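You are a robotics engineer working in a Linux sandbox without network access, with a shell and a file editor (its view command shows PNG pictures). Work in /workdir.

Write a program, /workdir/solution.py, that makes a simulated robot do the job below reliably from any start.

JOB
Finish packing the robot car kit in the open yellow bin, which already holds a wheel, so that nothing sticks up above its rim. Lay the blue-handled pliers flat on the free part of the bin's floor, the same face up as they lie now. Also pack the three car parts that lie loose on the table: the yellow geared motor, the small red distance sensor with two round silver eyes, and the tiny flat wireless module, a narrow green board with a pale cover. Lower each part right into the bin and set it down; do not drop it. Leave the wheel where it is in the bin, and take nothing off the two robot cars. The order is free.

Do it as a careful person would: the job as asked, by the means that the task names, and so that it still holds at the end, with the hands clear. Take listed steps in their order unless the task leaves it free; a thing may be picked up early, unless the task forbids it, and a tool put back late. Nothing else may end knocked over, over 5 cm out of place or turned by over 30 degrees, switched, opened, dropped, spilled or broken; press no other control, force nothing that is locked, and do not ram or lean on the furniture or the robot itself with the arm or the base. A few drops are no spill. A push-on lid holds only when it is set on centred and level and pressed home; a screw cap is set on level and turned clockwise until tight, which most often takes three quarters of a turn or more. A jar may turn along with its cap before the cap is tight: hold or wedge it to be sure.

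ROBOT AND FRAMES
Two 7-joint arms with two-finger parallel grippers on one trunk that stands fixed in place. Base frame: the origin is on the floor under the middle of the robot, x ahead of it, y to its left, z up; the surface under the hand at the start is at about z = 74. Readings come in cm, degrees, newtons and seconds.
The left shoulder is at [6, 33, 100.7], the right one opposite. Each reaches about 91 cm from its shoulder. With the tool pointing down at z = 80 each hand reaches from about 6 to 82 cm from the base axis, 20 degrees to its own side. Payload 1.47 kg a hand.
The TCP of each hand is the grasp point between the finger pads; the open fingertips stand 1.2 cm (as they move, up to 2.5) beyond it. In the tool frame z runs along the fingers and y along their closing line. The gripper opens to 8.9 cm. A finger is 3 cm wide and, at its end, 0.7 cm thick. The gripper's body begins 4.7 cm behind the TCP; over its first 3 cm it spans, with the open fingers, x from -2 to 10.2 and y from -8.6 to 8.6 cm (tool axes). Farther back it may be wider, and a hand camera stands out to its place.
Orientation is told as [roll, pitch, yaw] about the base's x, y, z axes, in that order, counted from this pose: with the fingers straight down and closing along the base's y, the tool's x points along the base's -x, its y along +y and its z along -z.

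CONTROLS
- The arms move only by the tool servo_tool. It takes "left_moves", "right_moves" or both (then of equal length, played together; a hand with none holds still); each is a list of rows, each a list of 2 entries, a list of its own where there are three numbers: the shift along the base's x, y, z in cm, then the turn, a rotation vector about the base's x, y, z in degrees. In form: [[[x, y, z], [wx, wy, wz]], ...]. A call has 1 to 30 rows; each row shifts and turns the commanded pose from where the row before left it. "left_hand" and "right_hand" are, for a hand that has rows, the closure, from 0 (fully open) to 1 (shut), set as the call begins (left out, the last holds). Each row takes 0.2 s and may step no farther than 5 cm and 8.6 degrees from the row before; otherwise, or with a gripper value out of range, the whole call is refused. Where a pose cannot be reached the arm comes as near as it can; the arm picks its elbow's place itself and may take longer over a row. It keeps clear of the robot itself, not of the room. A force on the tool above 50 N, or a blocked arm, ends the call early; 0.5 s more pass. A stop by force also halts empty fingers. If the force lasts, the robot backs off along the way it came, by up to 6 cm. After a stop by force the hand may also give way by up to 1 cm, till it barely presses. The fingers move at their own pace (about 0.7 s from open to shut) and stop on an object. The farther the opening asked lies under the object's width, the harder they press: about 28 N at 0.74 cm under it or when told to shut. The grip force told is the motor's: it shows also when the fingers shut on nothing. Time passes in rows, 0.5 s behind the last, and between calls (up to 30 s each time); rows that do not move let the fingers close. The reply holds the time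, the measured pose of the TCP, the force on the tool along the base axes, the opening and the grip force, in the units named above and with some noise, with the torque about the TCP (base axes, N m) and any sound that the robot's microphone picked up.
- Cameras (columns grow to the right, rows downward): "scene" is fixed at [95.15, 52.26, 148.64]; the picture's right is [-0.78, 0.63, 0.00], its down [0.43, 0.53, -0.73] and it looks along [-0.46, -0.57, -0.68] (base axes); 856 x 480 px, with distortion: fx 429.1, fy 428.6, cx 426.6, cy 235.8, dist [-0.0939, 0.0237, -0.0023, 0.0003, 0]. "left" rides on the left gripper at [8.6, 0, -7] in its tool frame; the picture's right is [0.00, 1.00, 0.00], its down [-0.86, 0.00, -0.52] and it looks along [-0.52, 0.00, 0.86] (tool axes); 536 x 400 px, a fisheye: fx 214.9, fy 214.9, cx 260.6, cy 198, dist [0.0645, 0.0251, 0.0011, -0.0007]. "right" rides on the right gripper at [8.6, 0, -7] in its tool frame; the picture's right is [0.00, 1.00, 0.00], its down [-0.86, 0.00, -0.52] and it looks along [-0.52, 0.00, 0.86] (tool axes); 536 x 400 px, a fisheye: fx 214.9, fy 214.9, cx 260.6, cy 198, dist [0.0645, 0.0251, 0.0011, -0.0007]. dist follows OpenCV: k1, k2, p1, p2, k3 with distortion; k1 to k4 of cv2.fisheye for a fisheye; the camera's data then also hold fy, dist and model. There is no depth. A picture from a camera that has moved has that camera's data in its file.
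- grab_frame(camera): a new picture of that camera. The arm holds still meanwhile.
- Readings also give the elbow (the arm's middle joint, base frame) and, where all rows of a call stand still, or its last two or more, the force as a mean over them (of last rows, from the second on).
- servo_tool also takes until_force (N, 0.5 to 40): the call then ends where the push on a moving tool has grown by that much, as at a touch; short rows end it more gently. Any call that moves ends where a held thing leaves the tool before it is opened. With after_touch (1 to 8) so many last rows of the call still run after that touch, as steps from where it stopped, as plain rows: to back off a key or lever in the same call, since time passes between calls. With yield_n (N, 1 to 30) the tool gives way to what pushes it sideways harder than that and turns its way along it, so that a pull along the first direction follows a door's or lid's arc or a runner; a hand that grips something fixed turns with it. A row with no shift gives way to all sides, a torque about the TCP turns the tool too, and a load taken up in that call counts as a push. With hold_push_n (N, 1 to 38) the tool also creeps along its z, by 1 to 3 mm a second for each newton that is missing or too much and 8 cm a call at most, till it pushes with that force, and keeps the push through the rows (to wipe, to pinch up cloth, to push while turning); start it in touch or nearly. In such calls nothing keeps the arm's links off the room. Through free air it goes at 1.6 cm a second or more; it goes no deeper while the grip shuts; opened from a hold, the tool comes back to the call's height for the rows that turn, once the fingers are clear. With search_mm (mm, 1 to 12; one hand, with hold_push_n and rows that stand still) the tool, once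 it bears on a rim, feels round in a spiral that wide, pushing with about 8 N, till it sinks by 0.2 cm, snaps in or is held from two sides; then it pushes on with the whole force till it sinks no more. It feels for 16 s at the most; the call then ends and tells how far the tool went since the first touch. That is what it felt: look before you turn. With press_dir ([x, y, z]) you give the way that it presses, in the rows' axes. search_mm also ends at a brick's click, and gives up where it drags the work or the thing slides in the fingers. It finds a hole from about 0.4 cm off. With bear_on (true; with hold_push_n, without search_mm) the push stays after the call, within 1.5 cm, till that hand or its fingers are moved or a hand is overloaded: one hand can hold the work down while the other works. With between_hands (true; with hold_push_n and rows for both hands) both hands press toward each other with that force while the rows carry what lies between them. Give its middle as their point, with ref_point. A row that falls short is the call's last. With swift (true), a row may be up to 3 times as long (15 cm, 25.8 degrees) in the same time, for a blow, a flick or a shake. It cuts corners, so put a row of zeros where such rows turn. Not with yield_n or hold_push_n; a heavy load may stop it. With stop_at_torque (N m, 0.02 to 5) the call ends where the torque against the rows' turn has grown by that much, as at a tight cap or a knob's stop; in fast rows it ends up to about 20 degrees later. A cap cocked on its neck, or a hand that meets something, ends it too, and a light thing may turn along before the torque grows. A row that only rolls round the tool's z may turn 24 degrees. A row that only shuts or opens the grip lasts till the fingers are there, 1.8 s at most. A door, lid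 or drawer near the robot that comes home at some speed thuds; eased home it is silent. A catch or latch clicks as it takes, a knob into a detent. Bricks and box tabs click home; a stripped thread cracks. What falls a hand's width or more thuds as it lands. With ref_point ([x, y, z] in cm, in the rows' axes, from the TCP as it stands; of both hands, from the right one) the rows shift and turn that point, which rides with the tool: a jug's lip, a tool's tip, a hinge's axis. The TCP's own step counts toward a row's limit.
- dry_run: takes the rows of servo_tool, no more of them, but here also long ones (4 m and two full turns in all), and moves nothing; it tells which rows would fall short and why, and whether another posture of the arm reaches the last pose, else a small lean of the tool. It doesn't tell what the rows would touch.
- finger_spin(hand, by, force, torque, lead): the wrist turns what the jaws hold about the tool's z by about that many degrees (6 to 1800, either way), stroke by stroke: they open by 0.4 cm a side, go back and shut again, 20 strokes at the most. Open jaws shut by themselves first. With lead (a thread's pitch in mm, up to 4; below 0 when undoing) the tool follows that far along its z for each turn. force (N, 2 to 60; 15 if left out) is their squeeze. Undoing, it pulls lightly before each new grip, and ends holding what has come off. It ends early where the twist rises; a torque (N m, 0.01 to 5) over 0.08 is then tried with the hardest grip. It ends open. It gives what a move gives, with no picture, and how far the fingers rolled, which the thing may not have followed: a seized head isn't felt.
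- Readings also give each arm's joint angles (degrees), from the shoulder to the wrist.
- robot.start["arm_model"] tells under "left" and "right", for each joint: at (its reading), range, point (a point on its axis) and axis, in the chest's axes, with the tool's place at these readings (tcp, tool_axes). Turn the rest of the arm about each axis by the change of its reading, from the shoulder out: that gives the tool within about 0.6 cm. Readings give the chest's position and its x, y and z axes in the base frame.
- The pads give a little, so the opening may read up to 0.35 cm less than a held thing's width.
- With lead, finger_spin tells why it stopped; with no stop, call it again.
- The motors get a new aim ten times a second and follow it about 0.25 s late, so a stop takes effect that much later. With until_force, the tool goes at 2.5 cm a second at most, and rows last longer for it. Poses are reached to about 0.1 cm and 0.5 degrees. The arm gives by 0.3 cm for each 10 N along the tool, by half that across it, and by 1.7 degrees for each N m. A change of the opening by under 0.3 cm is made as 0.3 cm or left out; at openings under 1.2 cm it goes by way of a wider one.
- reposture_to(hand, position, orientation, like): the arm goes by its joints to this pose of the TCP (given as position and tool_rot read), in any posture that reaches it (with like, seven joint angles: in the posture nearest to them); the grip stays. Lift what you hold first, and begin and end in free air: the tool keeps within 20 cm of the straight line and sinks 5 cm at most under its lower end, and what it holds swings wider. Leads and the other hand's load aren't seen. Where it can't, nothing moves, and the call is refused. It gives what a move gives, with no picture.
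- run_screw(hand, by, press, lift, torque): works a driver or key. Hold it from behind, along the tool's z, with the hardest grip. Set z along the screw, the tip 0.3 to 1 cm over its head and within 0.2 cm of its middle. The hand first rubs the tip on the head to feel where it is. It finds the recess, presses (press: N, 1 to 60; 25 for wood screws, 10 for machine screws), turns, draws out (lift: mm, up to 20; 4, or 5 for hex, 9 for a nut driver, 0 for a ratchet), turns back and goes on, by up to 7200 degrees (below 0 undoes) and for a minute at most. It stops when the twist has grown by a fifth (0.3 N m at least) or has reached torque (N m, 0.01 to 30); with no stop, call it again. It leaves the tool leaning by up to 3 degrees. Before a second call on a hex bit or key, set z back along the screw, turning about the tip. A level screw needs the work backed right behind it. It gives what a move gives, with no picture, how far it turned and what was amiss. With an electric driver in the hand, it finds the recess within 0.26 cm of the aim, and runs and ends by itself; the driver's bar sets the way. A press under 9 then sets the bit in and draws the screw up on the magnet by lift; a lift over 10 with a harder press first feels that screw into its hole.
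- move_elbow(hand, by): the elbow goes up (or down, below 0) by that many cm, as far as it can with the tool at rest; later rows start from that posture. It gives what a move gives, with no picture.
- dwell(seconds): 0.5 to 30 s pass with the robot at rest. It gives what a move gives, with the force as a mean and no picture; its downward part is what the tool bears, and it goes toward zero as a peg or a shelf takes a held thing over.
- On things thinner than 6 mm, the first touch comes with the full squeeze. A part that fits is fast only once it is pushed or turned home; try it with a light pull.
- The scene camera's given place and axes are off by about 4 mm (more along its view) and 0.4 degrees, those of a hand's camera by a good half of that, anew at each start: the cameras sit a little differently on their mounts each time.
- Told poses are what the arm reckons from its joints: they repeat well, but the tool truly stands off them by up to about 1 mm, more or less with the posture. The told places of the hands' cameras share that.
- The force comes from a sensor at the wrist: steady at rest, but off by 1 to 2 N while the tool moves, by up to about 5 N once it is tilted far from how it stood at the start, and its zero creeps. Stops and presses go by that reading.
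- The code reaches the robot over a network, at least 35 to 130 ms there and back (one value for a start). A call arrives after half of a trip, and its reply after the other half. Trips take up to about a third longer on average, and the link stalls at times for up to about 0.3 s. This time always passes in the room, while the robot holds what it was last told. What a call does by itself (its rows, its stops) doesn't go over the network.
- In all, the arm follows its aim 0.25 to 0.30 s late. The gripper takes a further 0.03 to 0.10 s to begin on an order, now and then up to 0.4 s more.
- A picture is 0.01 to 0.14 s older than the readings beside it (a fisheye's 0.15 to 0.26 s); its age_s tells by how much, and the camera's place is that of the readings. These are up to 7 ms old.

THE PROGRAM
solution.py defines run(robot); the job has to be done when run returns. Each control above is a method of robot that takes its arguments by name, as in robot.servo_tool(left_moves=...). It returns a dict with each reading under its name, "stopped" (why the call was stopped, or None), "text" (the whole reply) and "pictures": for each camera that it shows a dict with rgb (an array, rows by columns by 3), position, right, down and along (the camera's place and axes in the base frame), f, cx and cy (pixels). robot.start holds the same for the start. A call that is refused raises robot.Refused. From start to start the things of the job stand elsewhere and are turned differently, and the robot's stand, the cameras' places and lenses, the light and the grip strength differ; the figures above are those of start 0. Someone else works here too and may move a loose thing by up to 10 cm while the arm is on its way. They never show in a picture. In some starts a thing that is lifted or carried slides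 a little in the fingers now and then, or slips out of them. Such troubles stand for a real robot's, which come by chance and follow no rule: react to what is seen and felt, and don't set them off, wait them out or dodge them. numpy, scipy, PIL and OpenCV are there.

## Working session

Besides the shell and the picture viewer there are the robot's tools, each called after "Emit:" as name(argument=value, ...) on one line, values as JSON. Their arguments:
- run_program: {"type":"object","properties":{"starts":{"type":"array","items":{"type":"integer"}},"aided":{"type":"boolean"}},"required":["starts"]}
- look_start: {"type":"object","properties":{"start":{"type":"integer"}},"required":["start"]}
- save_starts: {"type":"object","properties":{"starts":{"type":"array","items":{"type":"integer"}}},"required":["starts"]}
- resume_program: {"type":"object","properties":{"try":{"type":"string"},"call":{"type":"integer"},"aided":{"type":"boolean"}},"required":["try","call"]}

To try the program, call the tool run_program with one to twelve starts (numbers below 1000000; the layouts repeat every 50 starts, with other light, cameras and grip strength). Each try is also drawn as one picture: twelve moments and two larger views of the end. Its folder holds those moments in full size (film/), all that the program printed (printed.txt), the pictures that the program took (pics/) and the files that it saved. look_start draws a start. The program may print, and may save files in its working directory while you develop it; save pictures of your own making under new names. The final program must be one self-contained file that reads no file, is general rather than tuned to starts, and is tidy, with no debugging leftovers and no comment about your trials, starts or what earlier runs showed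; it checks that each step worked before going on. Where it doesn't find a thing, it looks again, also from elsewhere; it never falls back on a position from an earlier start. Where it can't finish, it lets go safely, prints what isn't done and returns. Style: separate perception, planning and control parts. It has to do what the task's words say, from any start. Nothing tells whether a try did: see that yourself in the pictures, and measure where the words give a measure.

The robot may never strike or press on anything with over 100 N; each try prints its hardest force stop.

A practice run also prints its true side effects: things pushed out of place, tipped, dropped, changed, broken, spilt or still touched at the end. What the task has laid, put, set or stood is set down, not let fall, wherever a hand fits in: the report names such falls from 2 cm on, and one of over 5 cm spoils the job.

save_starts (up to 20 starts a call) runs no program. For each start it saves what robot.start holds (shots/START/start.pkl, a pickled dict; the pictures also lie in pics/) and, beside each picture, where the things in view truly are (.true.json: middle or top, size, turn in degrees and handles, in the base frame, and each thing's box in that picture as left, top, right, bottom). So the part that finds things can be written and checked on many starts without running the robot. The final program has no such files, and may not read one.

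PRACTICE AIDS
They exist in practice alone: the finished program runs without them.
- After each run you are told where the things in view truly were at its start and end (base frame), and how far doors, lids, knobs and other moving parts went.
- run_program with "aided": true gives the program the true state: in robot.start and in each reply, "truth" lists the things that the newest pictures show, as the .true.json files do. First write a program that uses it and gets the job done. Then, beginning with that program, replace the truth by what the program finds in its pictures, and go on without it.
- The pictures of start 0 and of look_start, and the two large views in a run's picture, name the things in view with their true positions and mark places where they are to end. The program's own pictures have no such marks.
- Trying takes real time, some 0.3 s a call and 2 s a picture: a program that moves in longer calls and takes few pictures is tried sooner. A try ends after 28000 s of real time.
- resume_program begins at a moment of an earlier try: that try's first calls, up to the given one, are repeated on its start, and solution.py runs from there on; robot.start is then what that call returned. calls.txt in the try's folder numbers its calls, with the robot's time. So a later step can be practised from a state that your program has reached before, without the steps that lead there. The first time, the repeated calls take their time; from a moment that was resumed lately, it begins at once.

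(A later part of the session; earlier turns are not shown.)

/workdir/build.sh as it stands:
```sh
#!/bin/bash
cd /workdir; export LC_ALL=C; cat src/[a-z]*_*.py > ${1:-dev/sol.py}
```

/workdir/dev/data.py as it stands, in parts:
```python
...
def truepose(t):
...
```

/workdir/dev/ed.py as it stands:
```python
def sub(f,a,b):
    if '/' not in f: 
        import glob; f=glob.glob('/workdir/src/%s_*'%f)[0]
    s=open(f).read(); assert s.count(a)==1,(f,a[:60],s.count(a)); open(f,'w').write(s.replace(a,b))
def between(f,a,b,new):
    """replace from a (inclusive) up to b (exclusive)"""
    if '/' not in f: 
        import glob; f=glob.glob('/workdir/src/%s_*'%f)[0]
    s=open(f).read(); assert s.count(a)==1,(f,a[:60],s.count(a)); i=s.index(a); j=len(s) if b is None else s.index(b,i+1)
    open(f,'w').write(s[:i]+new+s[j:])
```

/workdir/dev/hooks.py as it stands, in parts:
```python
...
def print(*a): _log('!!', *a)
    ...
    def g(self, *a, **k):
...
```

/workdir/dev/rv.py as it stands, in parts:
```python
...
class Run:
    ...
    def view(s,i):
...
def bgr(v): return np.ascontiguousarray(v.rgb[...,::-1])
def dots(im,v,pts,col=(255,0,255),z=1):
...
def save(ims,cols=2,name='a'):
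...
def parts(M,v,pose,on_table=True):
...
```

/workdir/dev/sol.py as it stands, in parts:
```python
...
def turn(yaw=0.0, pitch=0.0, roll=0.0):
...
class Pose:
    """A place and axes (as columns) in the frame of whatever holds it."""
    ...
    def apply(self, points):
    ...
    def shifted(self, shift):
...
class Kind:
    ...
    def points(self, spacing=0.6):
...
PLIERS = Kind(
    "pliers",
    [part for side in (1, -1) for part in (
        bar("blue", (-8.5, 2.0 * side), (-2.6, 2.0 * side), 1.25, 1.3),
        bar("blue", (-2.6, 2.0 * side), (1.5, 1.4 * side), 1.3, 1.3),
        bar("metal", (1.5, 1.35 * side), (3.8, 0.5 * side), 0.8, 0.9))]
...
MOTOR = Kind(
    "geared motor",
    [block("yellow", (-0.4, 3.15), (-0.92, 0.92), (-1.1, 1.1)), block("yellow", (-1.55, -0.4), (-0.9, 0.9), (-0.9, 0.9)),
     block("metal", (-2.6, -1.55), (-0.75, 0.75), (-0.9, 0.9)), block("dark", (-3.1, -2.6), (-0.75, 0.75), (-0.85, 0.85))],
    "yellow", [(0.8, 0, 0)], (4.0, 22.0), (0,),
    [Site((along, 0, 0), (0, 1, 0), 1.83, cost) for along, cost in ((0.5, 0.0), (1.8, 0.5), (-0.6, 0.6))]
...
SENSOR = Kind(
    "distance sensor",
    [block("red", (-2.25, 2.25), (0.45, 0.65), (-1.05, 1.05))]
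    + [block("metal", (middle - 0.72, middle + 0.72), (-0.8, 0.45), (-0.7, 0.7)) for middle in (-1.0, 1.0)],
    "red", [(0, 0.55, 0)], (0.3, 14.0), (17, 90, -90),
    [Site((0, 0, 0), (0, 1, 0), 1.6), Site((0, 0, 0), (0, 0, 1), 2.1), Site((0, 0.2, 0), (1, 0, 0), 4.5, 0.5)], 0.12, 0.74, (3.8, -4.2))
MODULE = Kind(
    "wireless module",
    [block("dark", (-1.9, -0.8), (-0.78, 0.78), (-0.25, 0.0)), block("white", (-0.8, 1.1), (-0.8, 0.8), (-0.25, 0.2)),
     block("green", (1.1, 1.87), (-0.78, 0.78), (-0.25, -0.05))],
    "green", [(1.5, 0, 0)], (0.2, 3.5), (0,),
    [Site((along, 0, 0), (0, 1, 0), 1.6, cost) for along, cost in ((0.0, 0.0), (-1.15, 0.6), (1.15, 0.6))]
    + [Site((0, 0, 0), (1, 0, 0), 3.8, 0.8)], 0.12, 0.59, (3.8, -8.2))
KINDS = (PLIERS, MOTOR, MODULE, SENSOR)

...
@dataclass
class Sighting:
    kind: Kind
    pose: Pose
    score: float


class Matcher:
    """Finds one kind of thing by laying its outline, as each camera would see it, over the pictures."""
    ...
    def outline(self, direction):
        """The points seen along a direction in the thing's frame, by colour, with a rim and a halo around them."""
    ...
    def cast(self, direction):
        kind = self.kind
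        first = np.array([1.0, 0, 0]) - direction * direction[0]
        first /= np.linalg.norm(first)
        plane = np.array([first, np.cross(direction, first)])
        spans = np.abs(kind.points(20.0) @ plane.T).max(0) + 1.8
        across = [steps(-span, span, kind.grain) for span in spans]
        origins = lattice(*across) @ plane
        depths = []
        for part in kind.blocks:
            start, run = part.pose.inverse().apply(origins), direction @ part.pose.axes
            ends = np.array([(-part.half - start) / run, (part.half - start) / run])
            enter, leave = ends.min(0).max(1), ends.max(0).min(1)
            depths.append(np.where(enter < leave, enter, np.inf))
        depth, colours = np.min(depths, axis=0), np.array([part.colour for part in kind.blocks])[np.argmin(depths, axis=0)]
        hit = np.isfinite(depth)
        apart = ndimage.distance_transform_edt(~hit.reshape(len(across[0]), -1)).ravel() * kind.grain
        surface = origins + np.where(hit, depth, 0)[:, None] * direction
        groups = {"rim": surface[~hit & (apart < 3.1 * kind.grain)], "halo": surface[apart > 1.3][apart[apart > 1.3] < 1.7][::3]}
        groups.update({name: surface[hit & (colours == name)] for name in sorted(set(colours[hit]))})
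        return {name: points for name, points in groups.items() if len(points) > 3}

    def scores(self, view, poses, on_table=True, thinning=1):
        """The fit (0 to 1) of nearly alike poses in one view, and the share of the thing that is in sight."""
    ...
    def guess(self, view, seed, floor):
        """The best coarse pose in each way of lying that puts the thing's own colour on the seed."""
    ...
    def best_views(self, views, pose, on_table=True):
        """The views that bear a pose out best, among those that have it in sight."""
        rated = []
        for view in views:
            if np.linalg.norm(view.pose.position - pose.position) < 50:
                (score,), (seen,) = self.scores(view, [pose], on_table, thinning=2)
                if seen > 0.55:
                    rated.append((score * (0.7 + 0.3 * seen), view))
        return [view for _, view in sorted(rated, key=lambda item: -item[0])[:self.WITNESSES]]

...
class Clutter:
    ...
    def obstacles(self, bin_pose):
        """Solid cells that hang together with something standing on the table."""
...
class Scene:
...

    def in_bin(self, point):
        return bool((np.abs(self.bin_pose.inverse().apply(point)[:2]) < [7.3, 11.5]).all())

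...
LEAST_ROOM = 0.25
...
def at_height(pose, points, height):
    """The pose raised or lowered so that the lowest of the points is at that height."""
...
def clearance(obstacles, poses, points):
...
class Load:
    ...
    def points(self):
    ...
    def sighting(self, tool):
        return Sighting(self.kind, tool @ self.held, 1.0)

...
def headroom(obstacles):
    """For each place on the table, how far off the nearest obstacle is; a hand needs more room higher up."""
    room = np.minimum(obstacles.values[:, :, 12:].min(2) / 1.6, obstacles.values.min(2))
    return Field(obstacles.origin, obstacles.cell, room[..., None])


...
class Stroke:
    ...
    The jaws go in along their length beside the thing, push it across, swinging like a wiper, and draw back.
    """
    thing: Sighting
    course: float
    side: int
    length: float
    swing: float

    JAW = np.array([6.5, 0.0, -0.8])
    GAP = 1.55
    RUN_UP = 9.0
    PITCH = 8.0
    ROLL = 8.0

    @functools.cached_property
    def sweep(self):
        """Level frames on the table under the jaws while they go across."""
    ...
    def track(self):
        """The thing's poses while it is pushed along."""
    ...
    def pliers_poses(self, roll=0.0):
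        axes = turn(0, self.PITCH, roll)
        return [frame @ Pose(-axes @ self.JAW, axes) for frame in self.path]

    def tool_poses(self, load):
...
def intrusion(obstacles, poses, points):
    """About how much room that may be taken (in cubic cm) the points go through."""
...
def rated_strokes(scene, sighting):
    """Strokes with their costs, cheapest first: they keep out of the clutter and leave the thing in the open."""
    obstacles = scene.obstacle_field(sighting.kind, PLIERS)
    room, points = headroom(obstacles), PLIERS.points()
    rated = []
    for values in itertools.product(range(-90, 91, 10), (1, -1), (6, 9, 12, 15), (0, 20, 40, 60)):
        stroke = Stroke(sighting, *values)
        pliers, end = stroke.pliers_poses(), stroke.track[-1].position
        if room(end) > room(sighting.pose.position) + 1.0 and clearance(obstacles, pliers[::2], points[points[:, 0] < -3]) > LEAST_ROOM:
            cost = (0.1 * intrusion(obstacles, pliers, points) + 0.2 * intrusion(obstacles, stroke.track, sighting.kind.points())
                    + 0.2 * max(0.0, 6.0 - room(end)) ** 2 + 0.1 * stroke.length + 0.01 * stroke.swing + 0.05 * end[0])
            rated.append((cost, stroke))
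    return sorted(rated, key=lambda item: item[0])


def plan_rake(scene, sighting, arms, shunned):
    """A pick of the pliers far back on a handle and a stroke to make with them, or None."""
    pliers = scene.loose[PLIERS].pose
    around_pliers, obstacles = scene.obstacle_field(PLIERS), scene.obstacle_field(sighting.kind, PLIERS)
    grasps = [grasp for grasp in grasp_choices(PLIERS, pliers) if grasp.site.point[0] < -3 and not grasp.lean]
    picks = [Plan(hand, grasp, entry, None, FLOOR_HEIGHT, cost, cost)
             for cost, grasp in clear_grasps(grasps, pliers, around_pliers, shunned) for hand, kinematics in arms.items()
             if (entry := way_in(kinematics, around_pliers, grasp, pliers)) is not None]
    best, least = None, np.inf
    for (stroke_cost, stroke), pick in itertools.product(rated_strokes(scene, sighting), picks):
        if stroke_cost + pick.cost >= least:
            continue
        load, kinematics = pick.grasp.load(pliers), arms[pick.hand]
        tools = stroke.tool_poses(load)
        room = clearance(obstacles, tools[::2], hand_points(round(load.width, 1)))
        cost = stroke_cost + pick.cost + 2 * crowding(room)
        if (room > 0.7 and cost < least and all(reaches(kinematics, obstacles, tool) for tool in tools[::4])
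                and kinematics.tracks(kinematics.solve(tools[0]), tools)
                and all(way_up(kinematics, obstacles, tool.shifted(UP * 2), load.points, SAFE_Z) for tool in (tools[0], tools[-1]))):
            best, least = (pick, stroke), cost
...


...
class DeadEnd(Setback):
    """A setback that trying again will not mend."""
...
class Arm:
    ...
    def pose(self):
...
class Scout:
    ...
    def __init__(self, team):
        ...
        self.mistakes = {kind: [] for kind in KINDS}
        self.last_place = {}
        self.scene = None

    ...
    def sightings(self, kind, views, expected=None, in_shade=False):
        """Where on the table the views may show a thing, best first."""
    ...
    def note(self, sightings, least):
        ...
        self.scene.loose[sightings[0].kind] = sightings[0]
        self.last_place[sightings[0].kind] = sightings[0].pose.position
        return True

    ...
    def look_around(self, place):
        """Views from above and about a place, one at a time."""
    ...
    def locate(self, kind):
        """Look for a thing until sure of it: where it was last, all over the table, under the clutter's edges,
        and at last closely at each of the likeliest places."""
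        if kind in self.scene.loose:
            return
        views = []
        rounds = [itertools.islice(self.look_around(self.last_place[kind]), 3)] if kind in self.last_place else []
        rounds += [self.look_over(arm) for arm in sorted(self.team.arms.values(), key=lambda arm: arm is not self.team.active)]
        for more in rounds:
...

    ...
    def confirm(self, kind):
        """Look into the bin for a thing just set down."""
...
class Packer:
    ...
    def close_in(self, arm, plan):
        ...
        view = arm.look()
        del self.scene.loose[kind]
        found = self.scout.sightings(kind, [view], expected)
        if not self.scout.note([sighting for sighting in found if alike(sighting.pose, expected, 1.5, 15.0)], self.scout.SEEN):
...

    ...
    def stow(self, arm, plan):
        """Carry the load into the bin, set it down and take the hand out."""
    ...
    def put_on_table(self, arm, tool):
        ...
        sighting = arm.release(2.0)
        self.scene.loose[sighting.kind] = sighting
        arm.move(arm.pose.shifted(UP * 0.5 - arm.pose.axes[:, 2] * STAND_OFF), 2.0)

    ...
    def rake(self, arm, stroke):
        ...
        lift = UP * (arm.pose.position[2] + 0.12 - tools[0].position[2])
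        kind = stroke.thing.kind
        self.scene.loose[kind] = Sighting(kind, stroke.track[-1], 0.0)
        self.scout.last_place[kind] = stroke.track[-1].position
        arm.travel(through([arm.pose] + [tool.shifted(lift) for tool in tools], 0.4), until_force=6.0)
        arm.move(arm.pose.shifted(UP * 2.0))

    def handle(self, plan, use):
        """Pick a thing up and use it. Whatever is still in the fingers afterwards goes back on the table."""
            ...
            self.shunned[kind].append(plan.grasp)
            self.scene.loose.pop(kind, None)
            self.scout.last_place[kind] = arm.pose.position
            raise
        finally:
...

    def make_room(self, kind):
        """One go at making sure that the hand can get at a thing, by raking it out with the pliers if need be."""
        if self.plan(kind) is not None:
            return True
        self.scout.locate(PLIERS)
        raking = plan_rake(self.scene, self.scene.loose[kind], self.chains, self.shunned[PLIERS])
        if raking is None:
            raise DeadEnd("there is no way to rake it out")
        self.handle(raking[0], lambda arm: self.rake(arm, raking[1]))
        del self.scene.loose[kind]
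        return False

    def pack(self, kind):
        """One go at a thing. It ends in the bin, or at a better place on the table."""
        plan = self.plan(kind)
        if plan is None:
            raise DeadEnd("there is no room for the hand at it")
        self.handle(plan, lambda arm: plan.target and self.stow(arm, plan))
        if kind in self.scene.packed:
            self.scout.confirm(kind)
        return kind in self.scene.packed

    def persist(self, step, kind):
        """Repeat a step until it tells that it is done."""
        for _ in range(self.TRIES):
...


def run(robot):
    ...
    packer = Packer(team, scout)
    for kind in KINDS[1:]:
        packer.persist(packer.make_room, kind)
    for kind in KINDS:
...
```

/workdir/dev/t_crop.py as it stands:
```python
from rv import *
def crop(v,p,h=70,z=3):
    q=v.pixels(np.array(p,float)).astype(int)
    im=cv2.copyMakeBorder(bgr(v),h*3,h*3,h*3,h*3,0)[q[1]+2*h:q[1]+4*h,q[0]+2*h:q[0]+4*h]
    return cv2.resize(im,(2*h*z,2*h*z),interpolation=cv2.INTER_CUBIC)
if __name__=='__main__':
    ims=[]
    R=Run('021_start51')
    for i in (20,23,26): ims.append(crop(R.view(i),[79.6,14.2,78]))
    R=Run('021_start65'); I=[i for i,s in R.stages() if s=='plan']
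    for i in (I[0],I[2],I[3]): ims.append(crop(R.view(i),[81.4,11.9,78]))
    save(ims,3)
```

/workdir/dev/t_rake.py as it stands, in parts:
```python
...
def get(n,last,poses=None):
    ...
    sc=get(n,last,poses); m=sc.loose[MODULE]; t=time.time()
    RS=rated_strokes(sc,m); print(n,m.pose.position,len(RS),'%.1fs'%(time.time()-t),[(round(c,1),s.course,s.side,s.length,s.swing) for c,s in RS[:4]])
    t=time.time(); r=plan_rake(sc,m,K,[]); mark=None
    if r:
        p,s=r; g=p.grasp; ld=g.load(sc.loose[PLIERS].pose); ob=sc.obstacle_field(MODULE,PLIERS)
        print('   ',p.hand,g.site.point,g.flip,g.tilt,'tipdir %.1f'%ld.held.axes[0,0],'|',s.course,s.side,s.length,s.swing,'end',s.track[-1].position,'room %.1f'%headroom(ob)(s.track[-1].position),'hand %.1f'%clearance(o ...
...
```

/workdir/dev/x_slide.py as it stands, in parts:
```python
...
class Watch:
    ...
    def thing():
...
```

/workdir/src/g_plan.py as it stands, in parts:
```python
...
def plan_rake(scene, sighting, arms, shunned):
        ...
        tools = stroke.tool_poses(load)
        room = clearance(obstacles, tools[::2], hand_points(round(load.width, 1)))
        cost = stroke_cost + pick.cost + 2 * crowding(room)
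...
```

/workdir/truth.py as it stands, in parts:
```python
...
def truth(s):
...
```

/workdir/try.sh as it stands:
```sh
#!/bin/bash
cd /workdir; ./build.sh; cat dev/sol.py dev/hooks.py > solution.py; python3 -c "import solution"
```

```bash
cd /workdir && sed -n 1,32p runs/026_start1/log.txt | cut -c1-200; cd dev; python3 -c "
from t_crop import *
R=Run('026_start1'); ims=[bgr(R.view(i)) for i in (23,24,25)]
R=Run('026_start15'); ims+=[bgr(R.view(i)) for i in (22,23,60,61,62,98)]
save(ims,3)
"
```

```text
[ 47|38] survey [31.08 15.11] -0.3 true [31.0, 15.0] 0.0 wheel [3.5  5.25] plie 0.90 [55.88 15.68] | gear 0.73 [ 37.54 -11.48] | wire 0.65 [79.87 14.39] | dist 0.88 [61.44  0.39]
[ 47|38] plan geared right site [0.5  0.   1.83] flip -1 skew 0 tilt 0 lean 0 play 1.0 strain 0.00 cost 0.88 lvl 0.4 -> [ 2.5 -1. ] [180.   0.  -5.]
[174|89] close_in #23 0.77 err [ 1.54 -0.03  0.  ] 1 tilt 1/0
[188|95] pinch w 1.41 held [-2.73 -1.6   3.24]
[188|96] !! RAKE tilt -13 course 20 side -1 len 15 swing 60 to [66.7 20.9]
[195|97] carry w 1.41 q [  -3.   36.   30.  105.  -35.   32. -116.] elbow z 122
[197|99]   held #24 w 1.41 err [-1.58 -0.01  0.19] 5 tilt 12/12
[197|99] measure_load err [-0.08 -0.01  0.19] 0 tilt 12/12
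[219|107] !! car moved 0.0/0.0
[220|109]   held #25 w 1.41 err [-0.01 -0.   -0.09] -1 tilt 9/11
[226|110] carry w 1.41 q [22. 54. -0. 59. -4. 88. 19.] elbow z 114
[233|113] lower True early -0.01 at [30.61 -1.94  3.06] [179. -20. -11.] F [-1.5  0.2 -1.3] w 1.41
[236|115] put_on_table 
[236|115] let_go 
[250|126] search #26-28 0.73 [67.78 21.87]
[303|144] plan wirele left site [0.  0.  1.6] flip -1 skew 0 tilt 10 lean 0 play 0.5 strain 1.44 cost 2.59 lvl 0.4 -> [ 3.75 -6.75] [-170.   10.   20.]
[303|144] plan distan left site [0.  0.  1.6] flip 1 skew 0 tilt 10 lean 0 play 1.0 strain 0.37 cost 0.90 lvl 0.4 -> [ 3.5 -4. ] [180.  10.   5.]
[303|144] plan pliers left site [-2.    1.92  1.44] flip 1 skew 0 tilt 0 lean 10 play 0.6 strain 0.33 cost 1.73 lvl 0.4 -> [-0.75  0.5 ] [90.  0. 10.]
[342|149] close_in #35 0.90 err [-0.2   0.05  0.  ] -1 tilt 1/0
[355|155] pinch w 1.48 held [2.27 1.68 2.37]
[361|156] carry w 1.48 q [ 33. -23.  -2. 147.   5.  65. -60.] elbow z 130
[362|158]   held #36 w 1.48 err [-0.08 -0.05  0.1 ] -1 tilt 1/1
[362|158] measure_bin [30.94 15.11] -0.0 true [31.0, 15.0] 0.0
[362|158]   setback it could not be set down in the bin in stow
[370|159] carry w 1.48 q [  27.   33.    0.   98.  -23.   58. -150.] elbow z 122
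[377|162] lower True early -0.05 at [27.65 -2.1   2.87] [-10.   1.  20.] F [-0.5  0.3 -0.9] w 1.48
[380|164] put_on_table 
[380|164] let_go 
[380|164] !! pliers: it could not be set down in the bin
[380|164] plan pliers left site [-2.    1.92  1.44] flip -1 skew 0 tilt 10 lean -10 play 0.6 strain 0.41 cost 1.90 lvl 0.4 -> [-1.25  0.  ] [-100.   10.  -15.]
[395|170] close_in #37 0.87 err [0.29 0.01 0.39] -1 tilt 1/10
[408|176] pinch w 1.41 held [-2.34 -1.77  1.75]
```

View /workdir/pics/a.png

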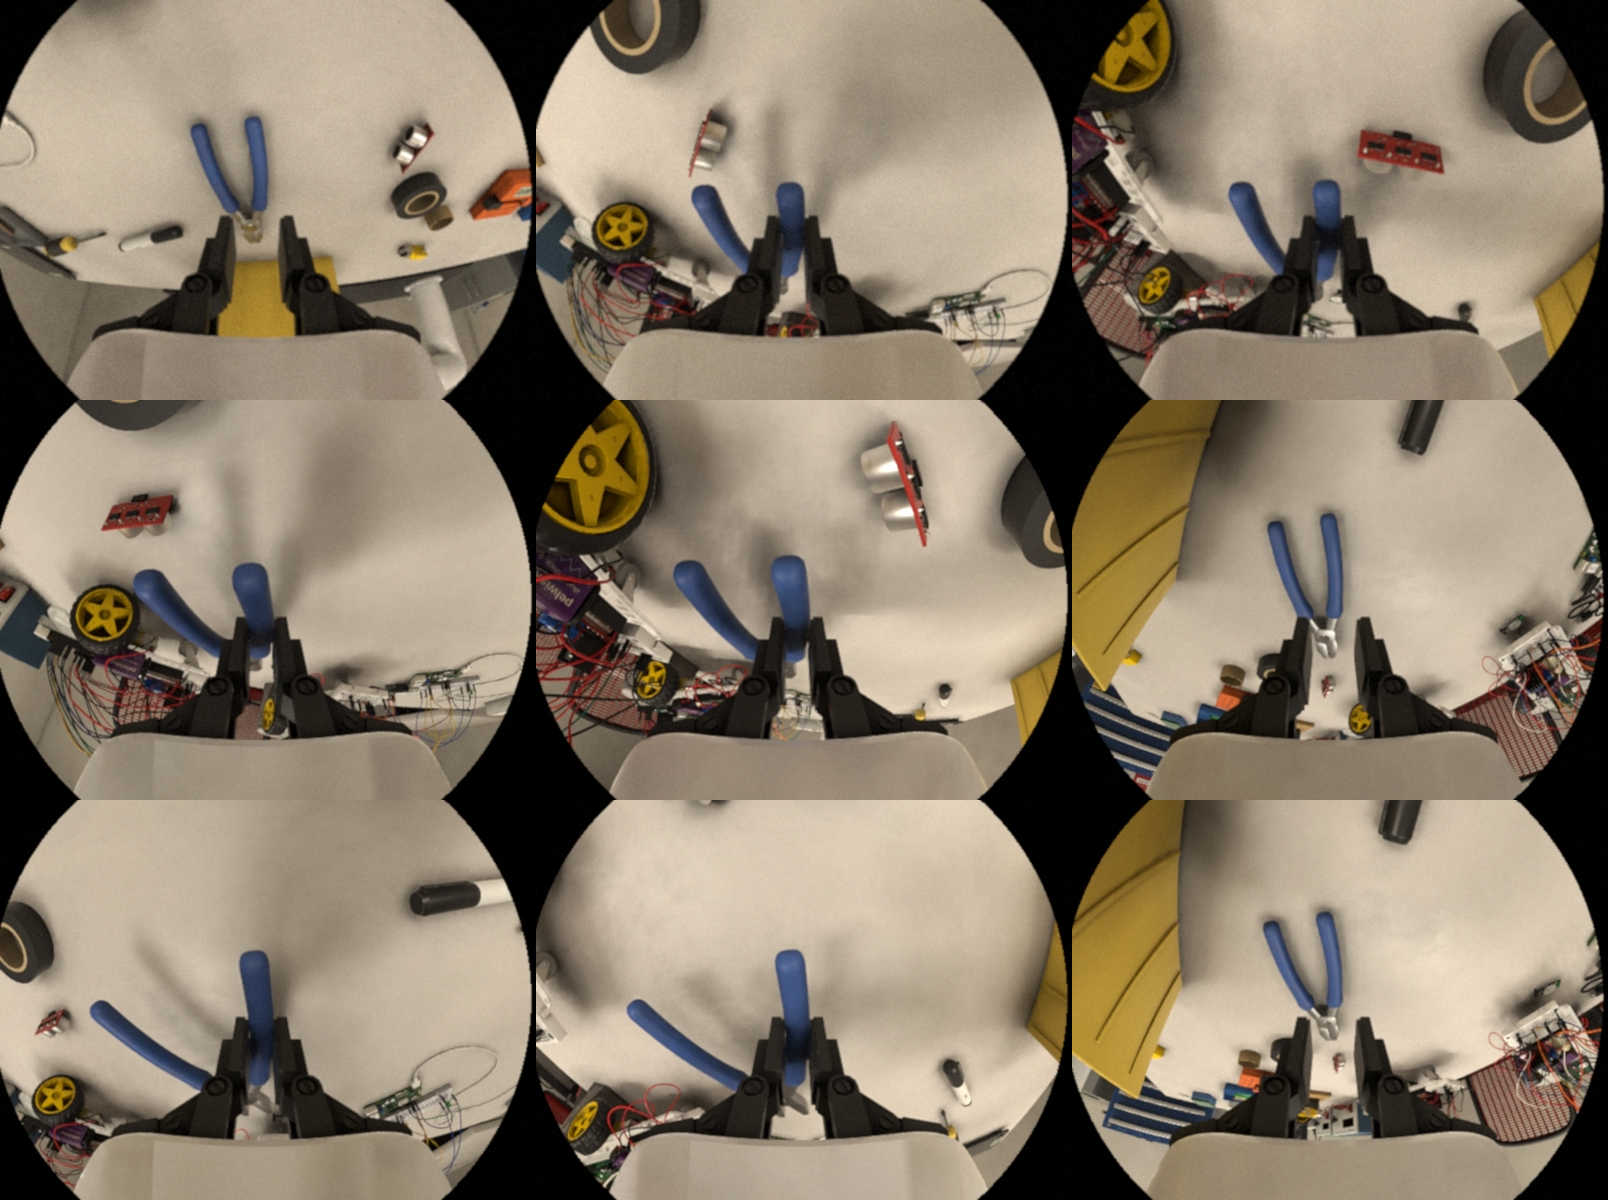

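```bash
cd /workdir && grep -n "\[4[5-9][0-9]|\|\[5[0-4][0-9]|" runs/026_start15/log.txt | cut -c1-170; sed -n 258,270p runs/026_start15/calls.txt | cut -c1-200; cd dev; python3 -c "
from rv import *
for n,i in(('026_start1',23),('026_start7',47),('026_start15',21),('026_start15',60)):
    R=Run(n); v=R.view(i); M=Matcher(PLIERS); t=truepose(v.truth['pliers'])
    print(np.array([M.scores(v,[t.shifted(t.axes[:,0]*d)])[0][0] for d in np.arange(-2,1.1,.25)]))
R=Run('026_start1'); v=R.view(23); t=truepose(v.truth['pliers']); print(parts(M,v,t)); print(parts(M,v,t.shifted([1.5,0,0])))
im=cv2.resize(bgr(v),None,fx=3,fy=3,interpolation=cv2.INTER_CUBIC); g=M.outline((t.position-v.pose.position)@t.axes); dots(im,v,t.apply(g['rim']),z=3); save([im[250:850,450:1000]],1)
"
```

```text
16:[472|258] close_in #60 0.78 err [-0.14  0.13  0.51] -2 tilt 1/10
17:[484|264] pinch w 1.44 held [-3.15 -1.53  2.13]
18:[484|264] !! RAKE tilt -2 course 10 side -1 len 12 swing 60 to [66.1 26.5]
19:[496|266] carry w 1.44 q [  -6.   31.   28.  108.  -22.   45. -142.] elbow z 124
20:[497|268]   held #61 w 1.44 err [-0.7   2.14  0.78] -24 tilt 7/11
21:[497|268] measure_load err [-0.32  1.69  0.78] -29 tilt 7/11
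22:[517|275] !! car moved 0.0/0.0
23:[518|277]   held #62 w 1.44 err [-1.64  0.4   0.77] -29 tilt 7/12
24:[527|279] carry w 1.44 q [ 45.  17. -24. 128.  27.  31. 121.] elbow z 127
25:[534|282] lower True early 0.27 at [21.01 -0.88  2.73] [-59. -10.  -0.] F [ 0.6 -0.1 -2.1] w 1.44
26:[536|284] put_on_table 
27:[536|284] let_go 
258 471.8 s grab_frame
259 473.5 s servo_tool
260 477.1 s servo_tool
261 480.4 s servo_tool
262 481.2 s servo_tool
263 482.4 s servo_tool
264 484.5 s servo_tool
265 491.7 s servo_tool
266 496.3 s servo_tool
267 497.4 s dwell
268 497.5 s grab_frame
269 498.4 s servo_tool
270 501.3 s servo_tool
[0.76 0.77 0.77 0.77 0.76 0.73 0.73 0.74 0.74 0.73 0.72 0.71 0.7 ]
[0.78 0.79 0.8  0.8  0.8  0.79 0.79 0.78 0.79 0.79 0.77 0.76 0.75]
[0.72 0.73 0.73 0.74 0.74 0.75 0.75 0.75 0.75 0.75 0.74 0.73 0.73]
[0.78 0.78 0.78 0.78 0.78 0.75 0.76 0.77 0.77 0.76 0.76 0.75 0.74]
rim [-0.38 -0.   -0.  ] bare 0.36 fit 0.41
   halo [-0.23 -0.   -0.01] bare 0.47 fit 0.51
   blue [-0.75 -0.21  0.41] bare 0.00 fit 0.74
   metal [-0.52  0.04 -0.11] bare 0.00 fit 0.88
rim [-0.32 -0.   -0.  ] bare 0.41 fit 0.48
   halo [-0.12 -0.   -0.  ] bare 0.69 fit 0.71
   blue [-0.73 -0.2   0.4 ] bare 0.15 fit 0.66
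   metal [-0.58  0.03 -0.06] bare 0.00 fit 0.80
```

View /workdir/pics/a.png

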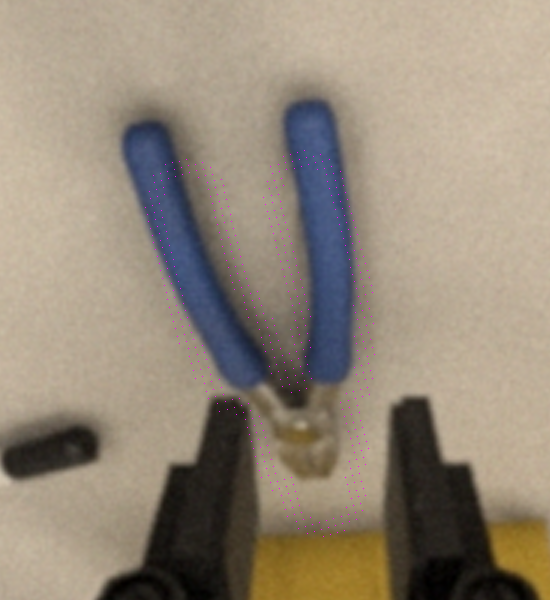

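```bash
cd /workdir/dev && python3 - <<'E'
from ed import *
sub('d','''        apart = ndimage.distance_transform_edt(~hit.reshape(len(across[0]), -1)).ravel() * kind.grain
        surface = origins + np.where(hit, depth, 0)[:, None] * direction
''','''        apart, nearest = ndimage.distance_transform_edt(~hit.reshape(len(across[0]), -1), kind.grain, return_indices=True)
        apart, depth = apart.ravel(), depth.reshape(apart.shape)[tuple(nearest)].ravel()
        surface = origins + depth[:, None] * direction
''')
# reckoned sightings
sub('g','return Sighting(self.kind, tool @ self.held, 1.0)','return Sighting(self.kind, tool @ self.held, 0.0)')
sub('d','''class Sighting:
''','''class Sighting:
    """Where a thing is and how well the pictures bear that out; a score of 0 stands for a mere guess."""
''')
sub('h','        self.last_place = {}\n','')
sub('h','        self.last_place[sightings[0].kind] = sightings[0].pose.position\n','')
sub('h','''        if kind in self.scene.loose:
            return
        views = []
        rounds = [itertools.islice(self.look_around(self.last_place[kind]), 3)] if kind in self.last_place else []
''','''        last = self.scene.loose.get(kind)
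        if last and last.score:
            return
        views = []
        rounds = [itertools.islice(self.look_around(last.pose.position), 3)] if last else []
''')
sub('h','''        del self.scene.loose[kind]
        found = self.scout''','''        self.scene.guess(kind, expected)
        found = self.scout''')
sub('h','''        self.scene.loose[sighting.kind] = sighting
''','''        self.scene.guess(sighting.kind, sighting.pose)
''')
sub('h','''        kind = stroke.thing.kind
        self.scene.loose[kind] = Sighting(kind, stroke.track[-1], 0.0)
        self.scout.last_place[kind] = stroke.track[-1].position
''','''        self.scene.guess(stroke.thing.kind, stroke.track[-1])
''')
sub('h','''            self.scene.loose.pop(kind, None)
            self.scout.last_place[kind] = arm.pose.position
''','''            self.scene.guess(kind, thing)
''')
sub('f','''    def in_bin(self, point):''','''    def guess(self, kind, pose):
        """Note where a thing should lie; it has to be looked for before it is taken."""
        self.loose[kind] = Sighting(kind, pose, 0.0)

    def in_bin(self, point):''')
between('h','    def make_room(self, kind):','    def persist','''    def make_room(self, kind):
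        """A plan to pick a thing up. While the hand has no room at it, it is raked out with the pliers."""
        for _ in range(self.TRIES):
            plan = self.plan(kind)
            if plan is not None:
                return plan
            if kind is PLIERS or PLIERS in self.scene.packed:
                break
            self.scout.locate(PLIERS)
            pick, stroke = plan_rake(self.scene, self.scene.loose[kind], self.chains, self.shunned[PLIERS])
            if pick is None:
                break
            self.handle(pick, functools.partial(self.rake, stroke=stroke))
        raise DeadEnd("there is no room for the hand at it")

    def pack(self, kind):
        """One go at a thing. It ends in the bin, or at a better place on the table."""
        plan = self.make_room(kind)
        self.handle(plan, lambda arm: plan.target and self.stow(arm, plan))
        if kind in self.scene.packed:
            self.scout.confirm(kind)
        return kind in self.scene.packed

''')
sub('h','    for kind in KINDS[1:]:\n','    for kind in (MOTOR, SENSOR):\n')
sub('bb','KINDS = (PLIERS, MOTOR, MODULE, SENSOR)','KINDS = (MODULE, PLIERS, MOTOR, SENSOR)')
sub('g','    best, least = None, np.inf\n    for (stroke_cost','    best, least = (None, None), np.inf\n    for (stroke_cost')
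sub('g','a stroke to make with them, or None.','a stroke to make with them; two Nones if there is none.')
sub('g','JAW = np.array([6.5, 0.0, -0.8])','JAW = np.array([5.2, 0.0, -0.8])')
sub('g','''    """For each place on the table, how far off the nearest obstacle is; a hand needs more room higher up."""
    room = np.minimum(obstacles.values[:, :, 12:].min(2) / 1.6, obstacles.values.min(2))
''','''    """For each place on the table, how far it lies outside (or inside) the obstacles; a hand needs more room higher up."""
    room = np.minimum(obstacles.values[:, :, 12:].min(2) / 1.6, obstacles.values.min(2))
    room = room - ndimage.distance_transform_edt(room <= 0, obstacles.cell)
''')
between('g','        pliers, end = stroke.pliers_poses()','            rated.append','''        pliers, rooms = stroke.pliers_poses(), room(np.array([pose.position for pose in stroke.track]))
        if rooms[-1] > max(rooms[0], 0) + 1.0 and clearance(obstacles, pliers[::2], points[points[:, 0] < -3]) > LEAST_ROOM:
            cost = (0.1 * intrusion(obstacles, pliers, points) + 0.2 * intrusion(obstacles, stroke.track, sighting.kind.points())
                    + 1.5 * (rooms[0] - rooms.min()) + 0.2 * max(0.0, 6.0 - rooms[-1]) ** 2
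                    + 0.1 * stroke.length + 0.01 * stroke.swing + 0.05 * stroke.track[-1].position[0])
''')
sub('g','about the length" ' if False else '''        axes = turn(0, self.PITCH, roll)
        return [frame @ Pose(-axes @ self.JAW, axes) for frame in self.path]''','''        axes = turn(0, self.PITCH, roll)
        offset = at_height(Pose(-axes @ self.JAW, axes), PLIERS.points(20.0), 0.0)
        return [frame @ offset for frame in self.path]''')
sub('g','JAW = np.array([5.2, 0.0, -0.8])','JAW = np.array([5.2, 0.0, 0.0])')
E
cd ..; ./build.sh; cd dev; python3 -c "
from rv import *
for n,i in(('026_start1',23),('026_start7',47),('026_start15',21),('026_start15',60),('026_start1',35),('021_start50',12)):
    R=Run(n); v=R.view(i); M=Matcher(PLIERS); t=truepose(v.truth['pliers'])
    print(np.array([M.scores(v,[t.shifted(t.axes[:,0]*d)])[0][0] for d in np.arange(-2,1.1,.25)]))
"; sed -i 's/sc.obstacle_field(MODULE,PLIERS)/sc.obstacle_field(MODULE,PLIERS)/; s/    if r:/    if r[0]:/; s/(round(c,1),s.course/(round(float(c),1),s.course/' t_rake.py; timeout 570 python3 t_rake.py
```

```text
[0.79 0.81 0.82 0.83 0.84 0.84 0.85 0.85 0.85 0.85 0.83 0.82 0.79]
[0.81 0.83 0.84 0.86 0.87 0.87 0.88 0.89 0.89 0.89 0.88 0.86 0.84]
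[0.81 0.82 0.83 0.84 0.86 0.87 0.87 0.87 0.87 0.87 0.85 0.83 0.81]
[0.82 0.84 0.86 0.87 0.88 0.88 0.89 0.89 0.89 0.88 0.87 0.85 0.83]
[0.78 0.8  0.81 0.83 0.84 0.86 0.87 0.88 0.9  0.9  0.89 0.88 0.87]
[0.77 0.79 0.81 0.83 0.86 0.86 0.88 0.89 0.91 0.9  0.89 0.87 0.86]
024_start1 [79.9  14.4  74.25] 71 1.2s [(8.0, 50, -1, 15, 40), (9.2, 50, -1, 15, 20), (10.1, 50, -1, 12, 20), (10.7, 20, 1, 6, 60)]
    left (-3.2, -1.92, 0) 1 20 tipdir 0.9 | 20 1 6 60 end [75.49  9.38 74.25] room 2.5 hand 1.2 3.0s
    then (3.8, 48, False)
024_start51 [79.76 14.35 74.25] 72 1.0s [(7.8, 50, -1, 15, 40), (8.9, 50, -1, 15, 20), (9.6, 50, -1, 12, 20), (10.6, -10, 1, 15, 60)]
    left (-3.2, -1.92, 0) 1 30 tipdir 0.9 | 20 1 6 60 end [75.35  9.33 74.25] room 2.5 hand 2.0 3.3s
    then (3.7, 48, False)
024_start15 [81.46 12.01 74.25] 22 1.1s [(9.4, 30, -1, 15, 60), (10.6, 40, 1, 6, 0), (10.9, 60, 1, 6, 20), (11.9, -10, 1, 15, 60)]
    left (-3.2, -1.92, 0) 1 30 tipdir 0.9 | 0 1 15 60 end [70.92  1.56 74.25] room 2.5 hand 0.8 3.4s
    then (1.7, -20, False)
024_start65 [81.52 12.02 74.25] 22 1.1s [(9.5, 30, -1, 15, 60), (10.5, 40, 1, 6, 0), (10.9, 60, 1, 6, 20), (11.9, -10, 1, 15, 60)]
    left (-3.2, 1.92, 0) 1 48 tipdir 0.7 | 20 -1 15 60 end [67.92 18.08 74.25] room 3.6 hand 1.0 3.6s
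    then (0.2, -10, False)
020_start7 [75.8  18.4  74.25] 183 1.7s [(9.1, -10, 1, 12, 60), (9.4, -20, 1, 12, 60), (9.4, 0, 1, 12, 60), (9.4, -10, 1, 15, 60)]
    left (-3.2, -1.92, 0) 1 20 tipdir 0.9 | -10 1 12 60 end [66.12 11.57 74.25] room 5.5 hand 0.4 4.6s
    then (0.5, 10, False)
```

```bash
cd /workdir && sed -i 's/room = clearance(obstacles, tools\[::2\], hand_points/room = clearance(obstacles, tools, hand_points/' src/g_plan.py && ./try.sh && python3 -c "import solution"
```

```text
(no output)
```

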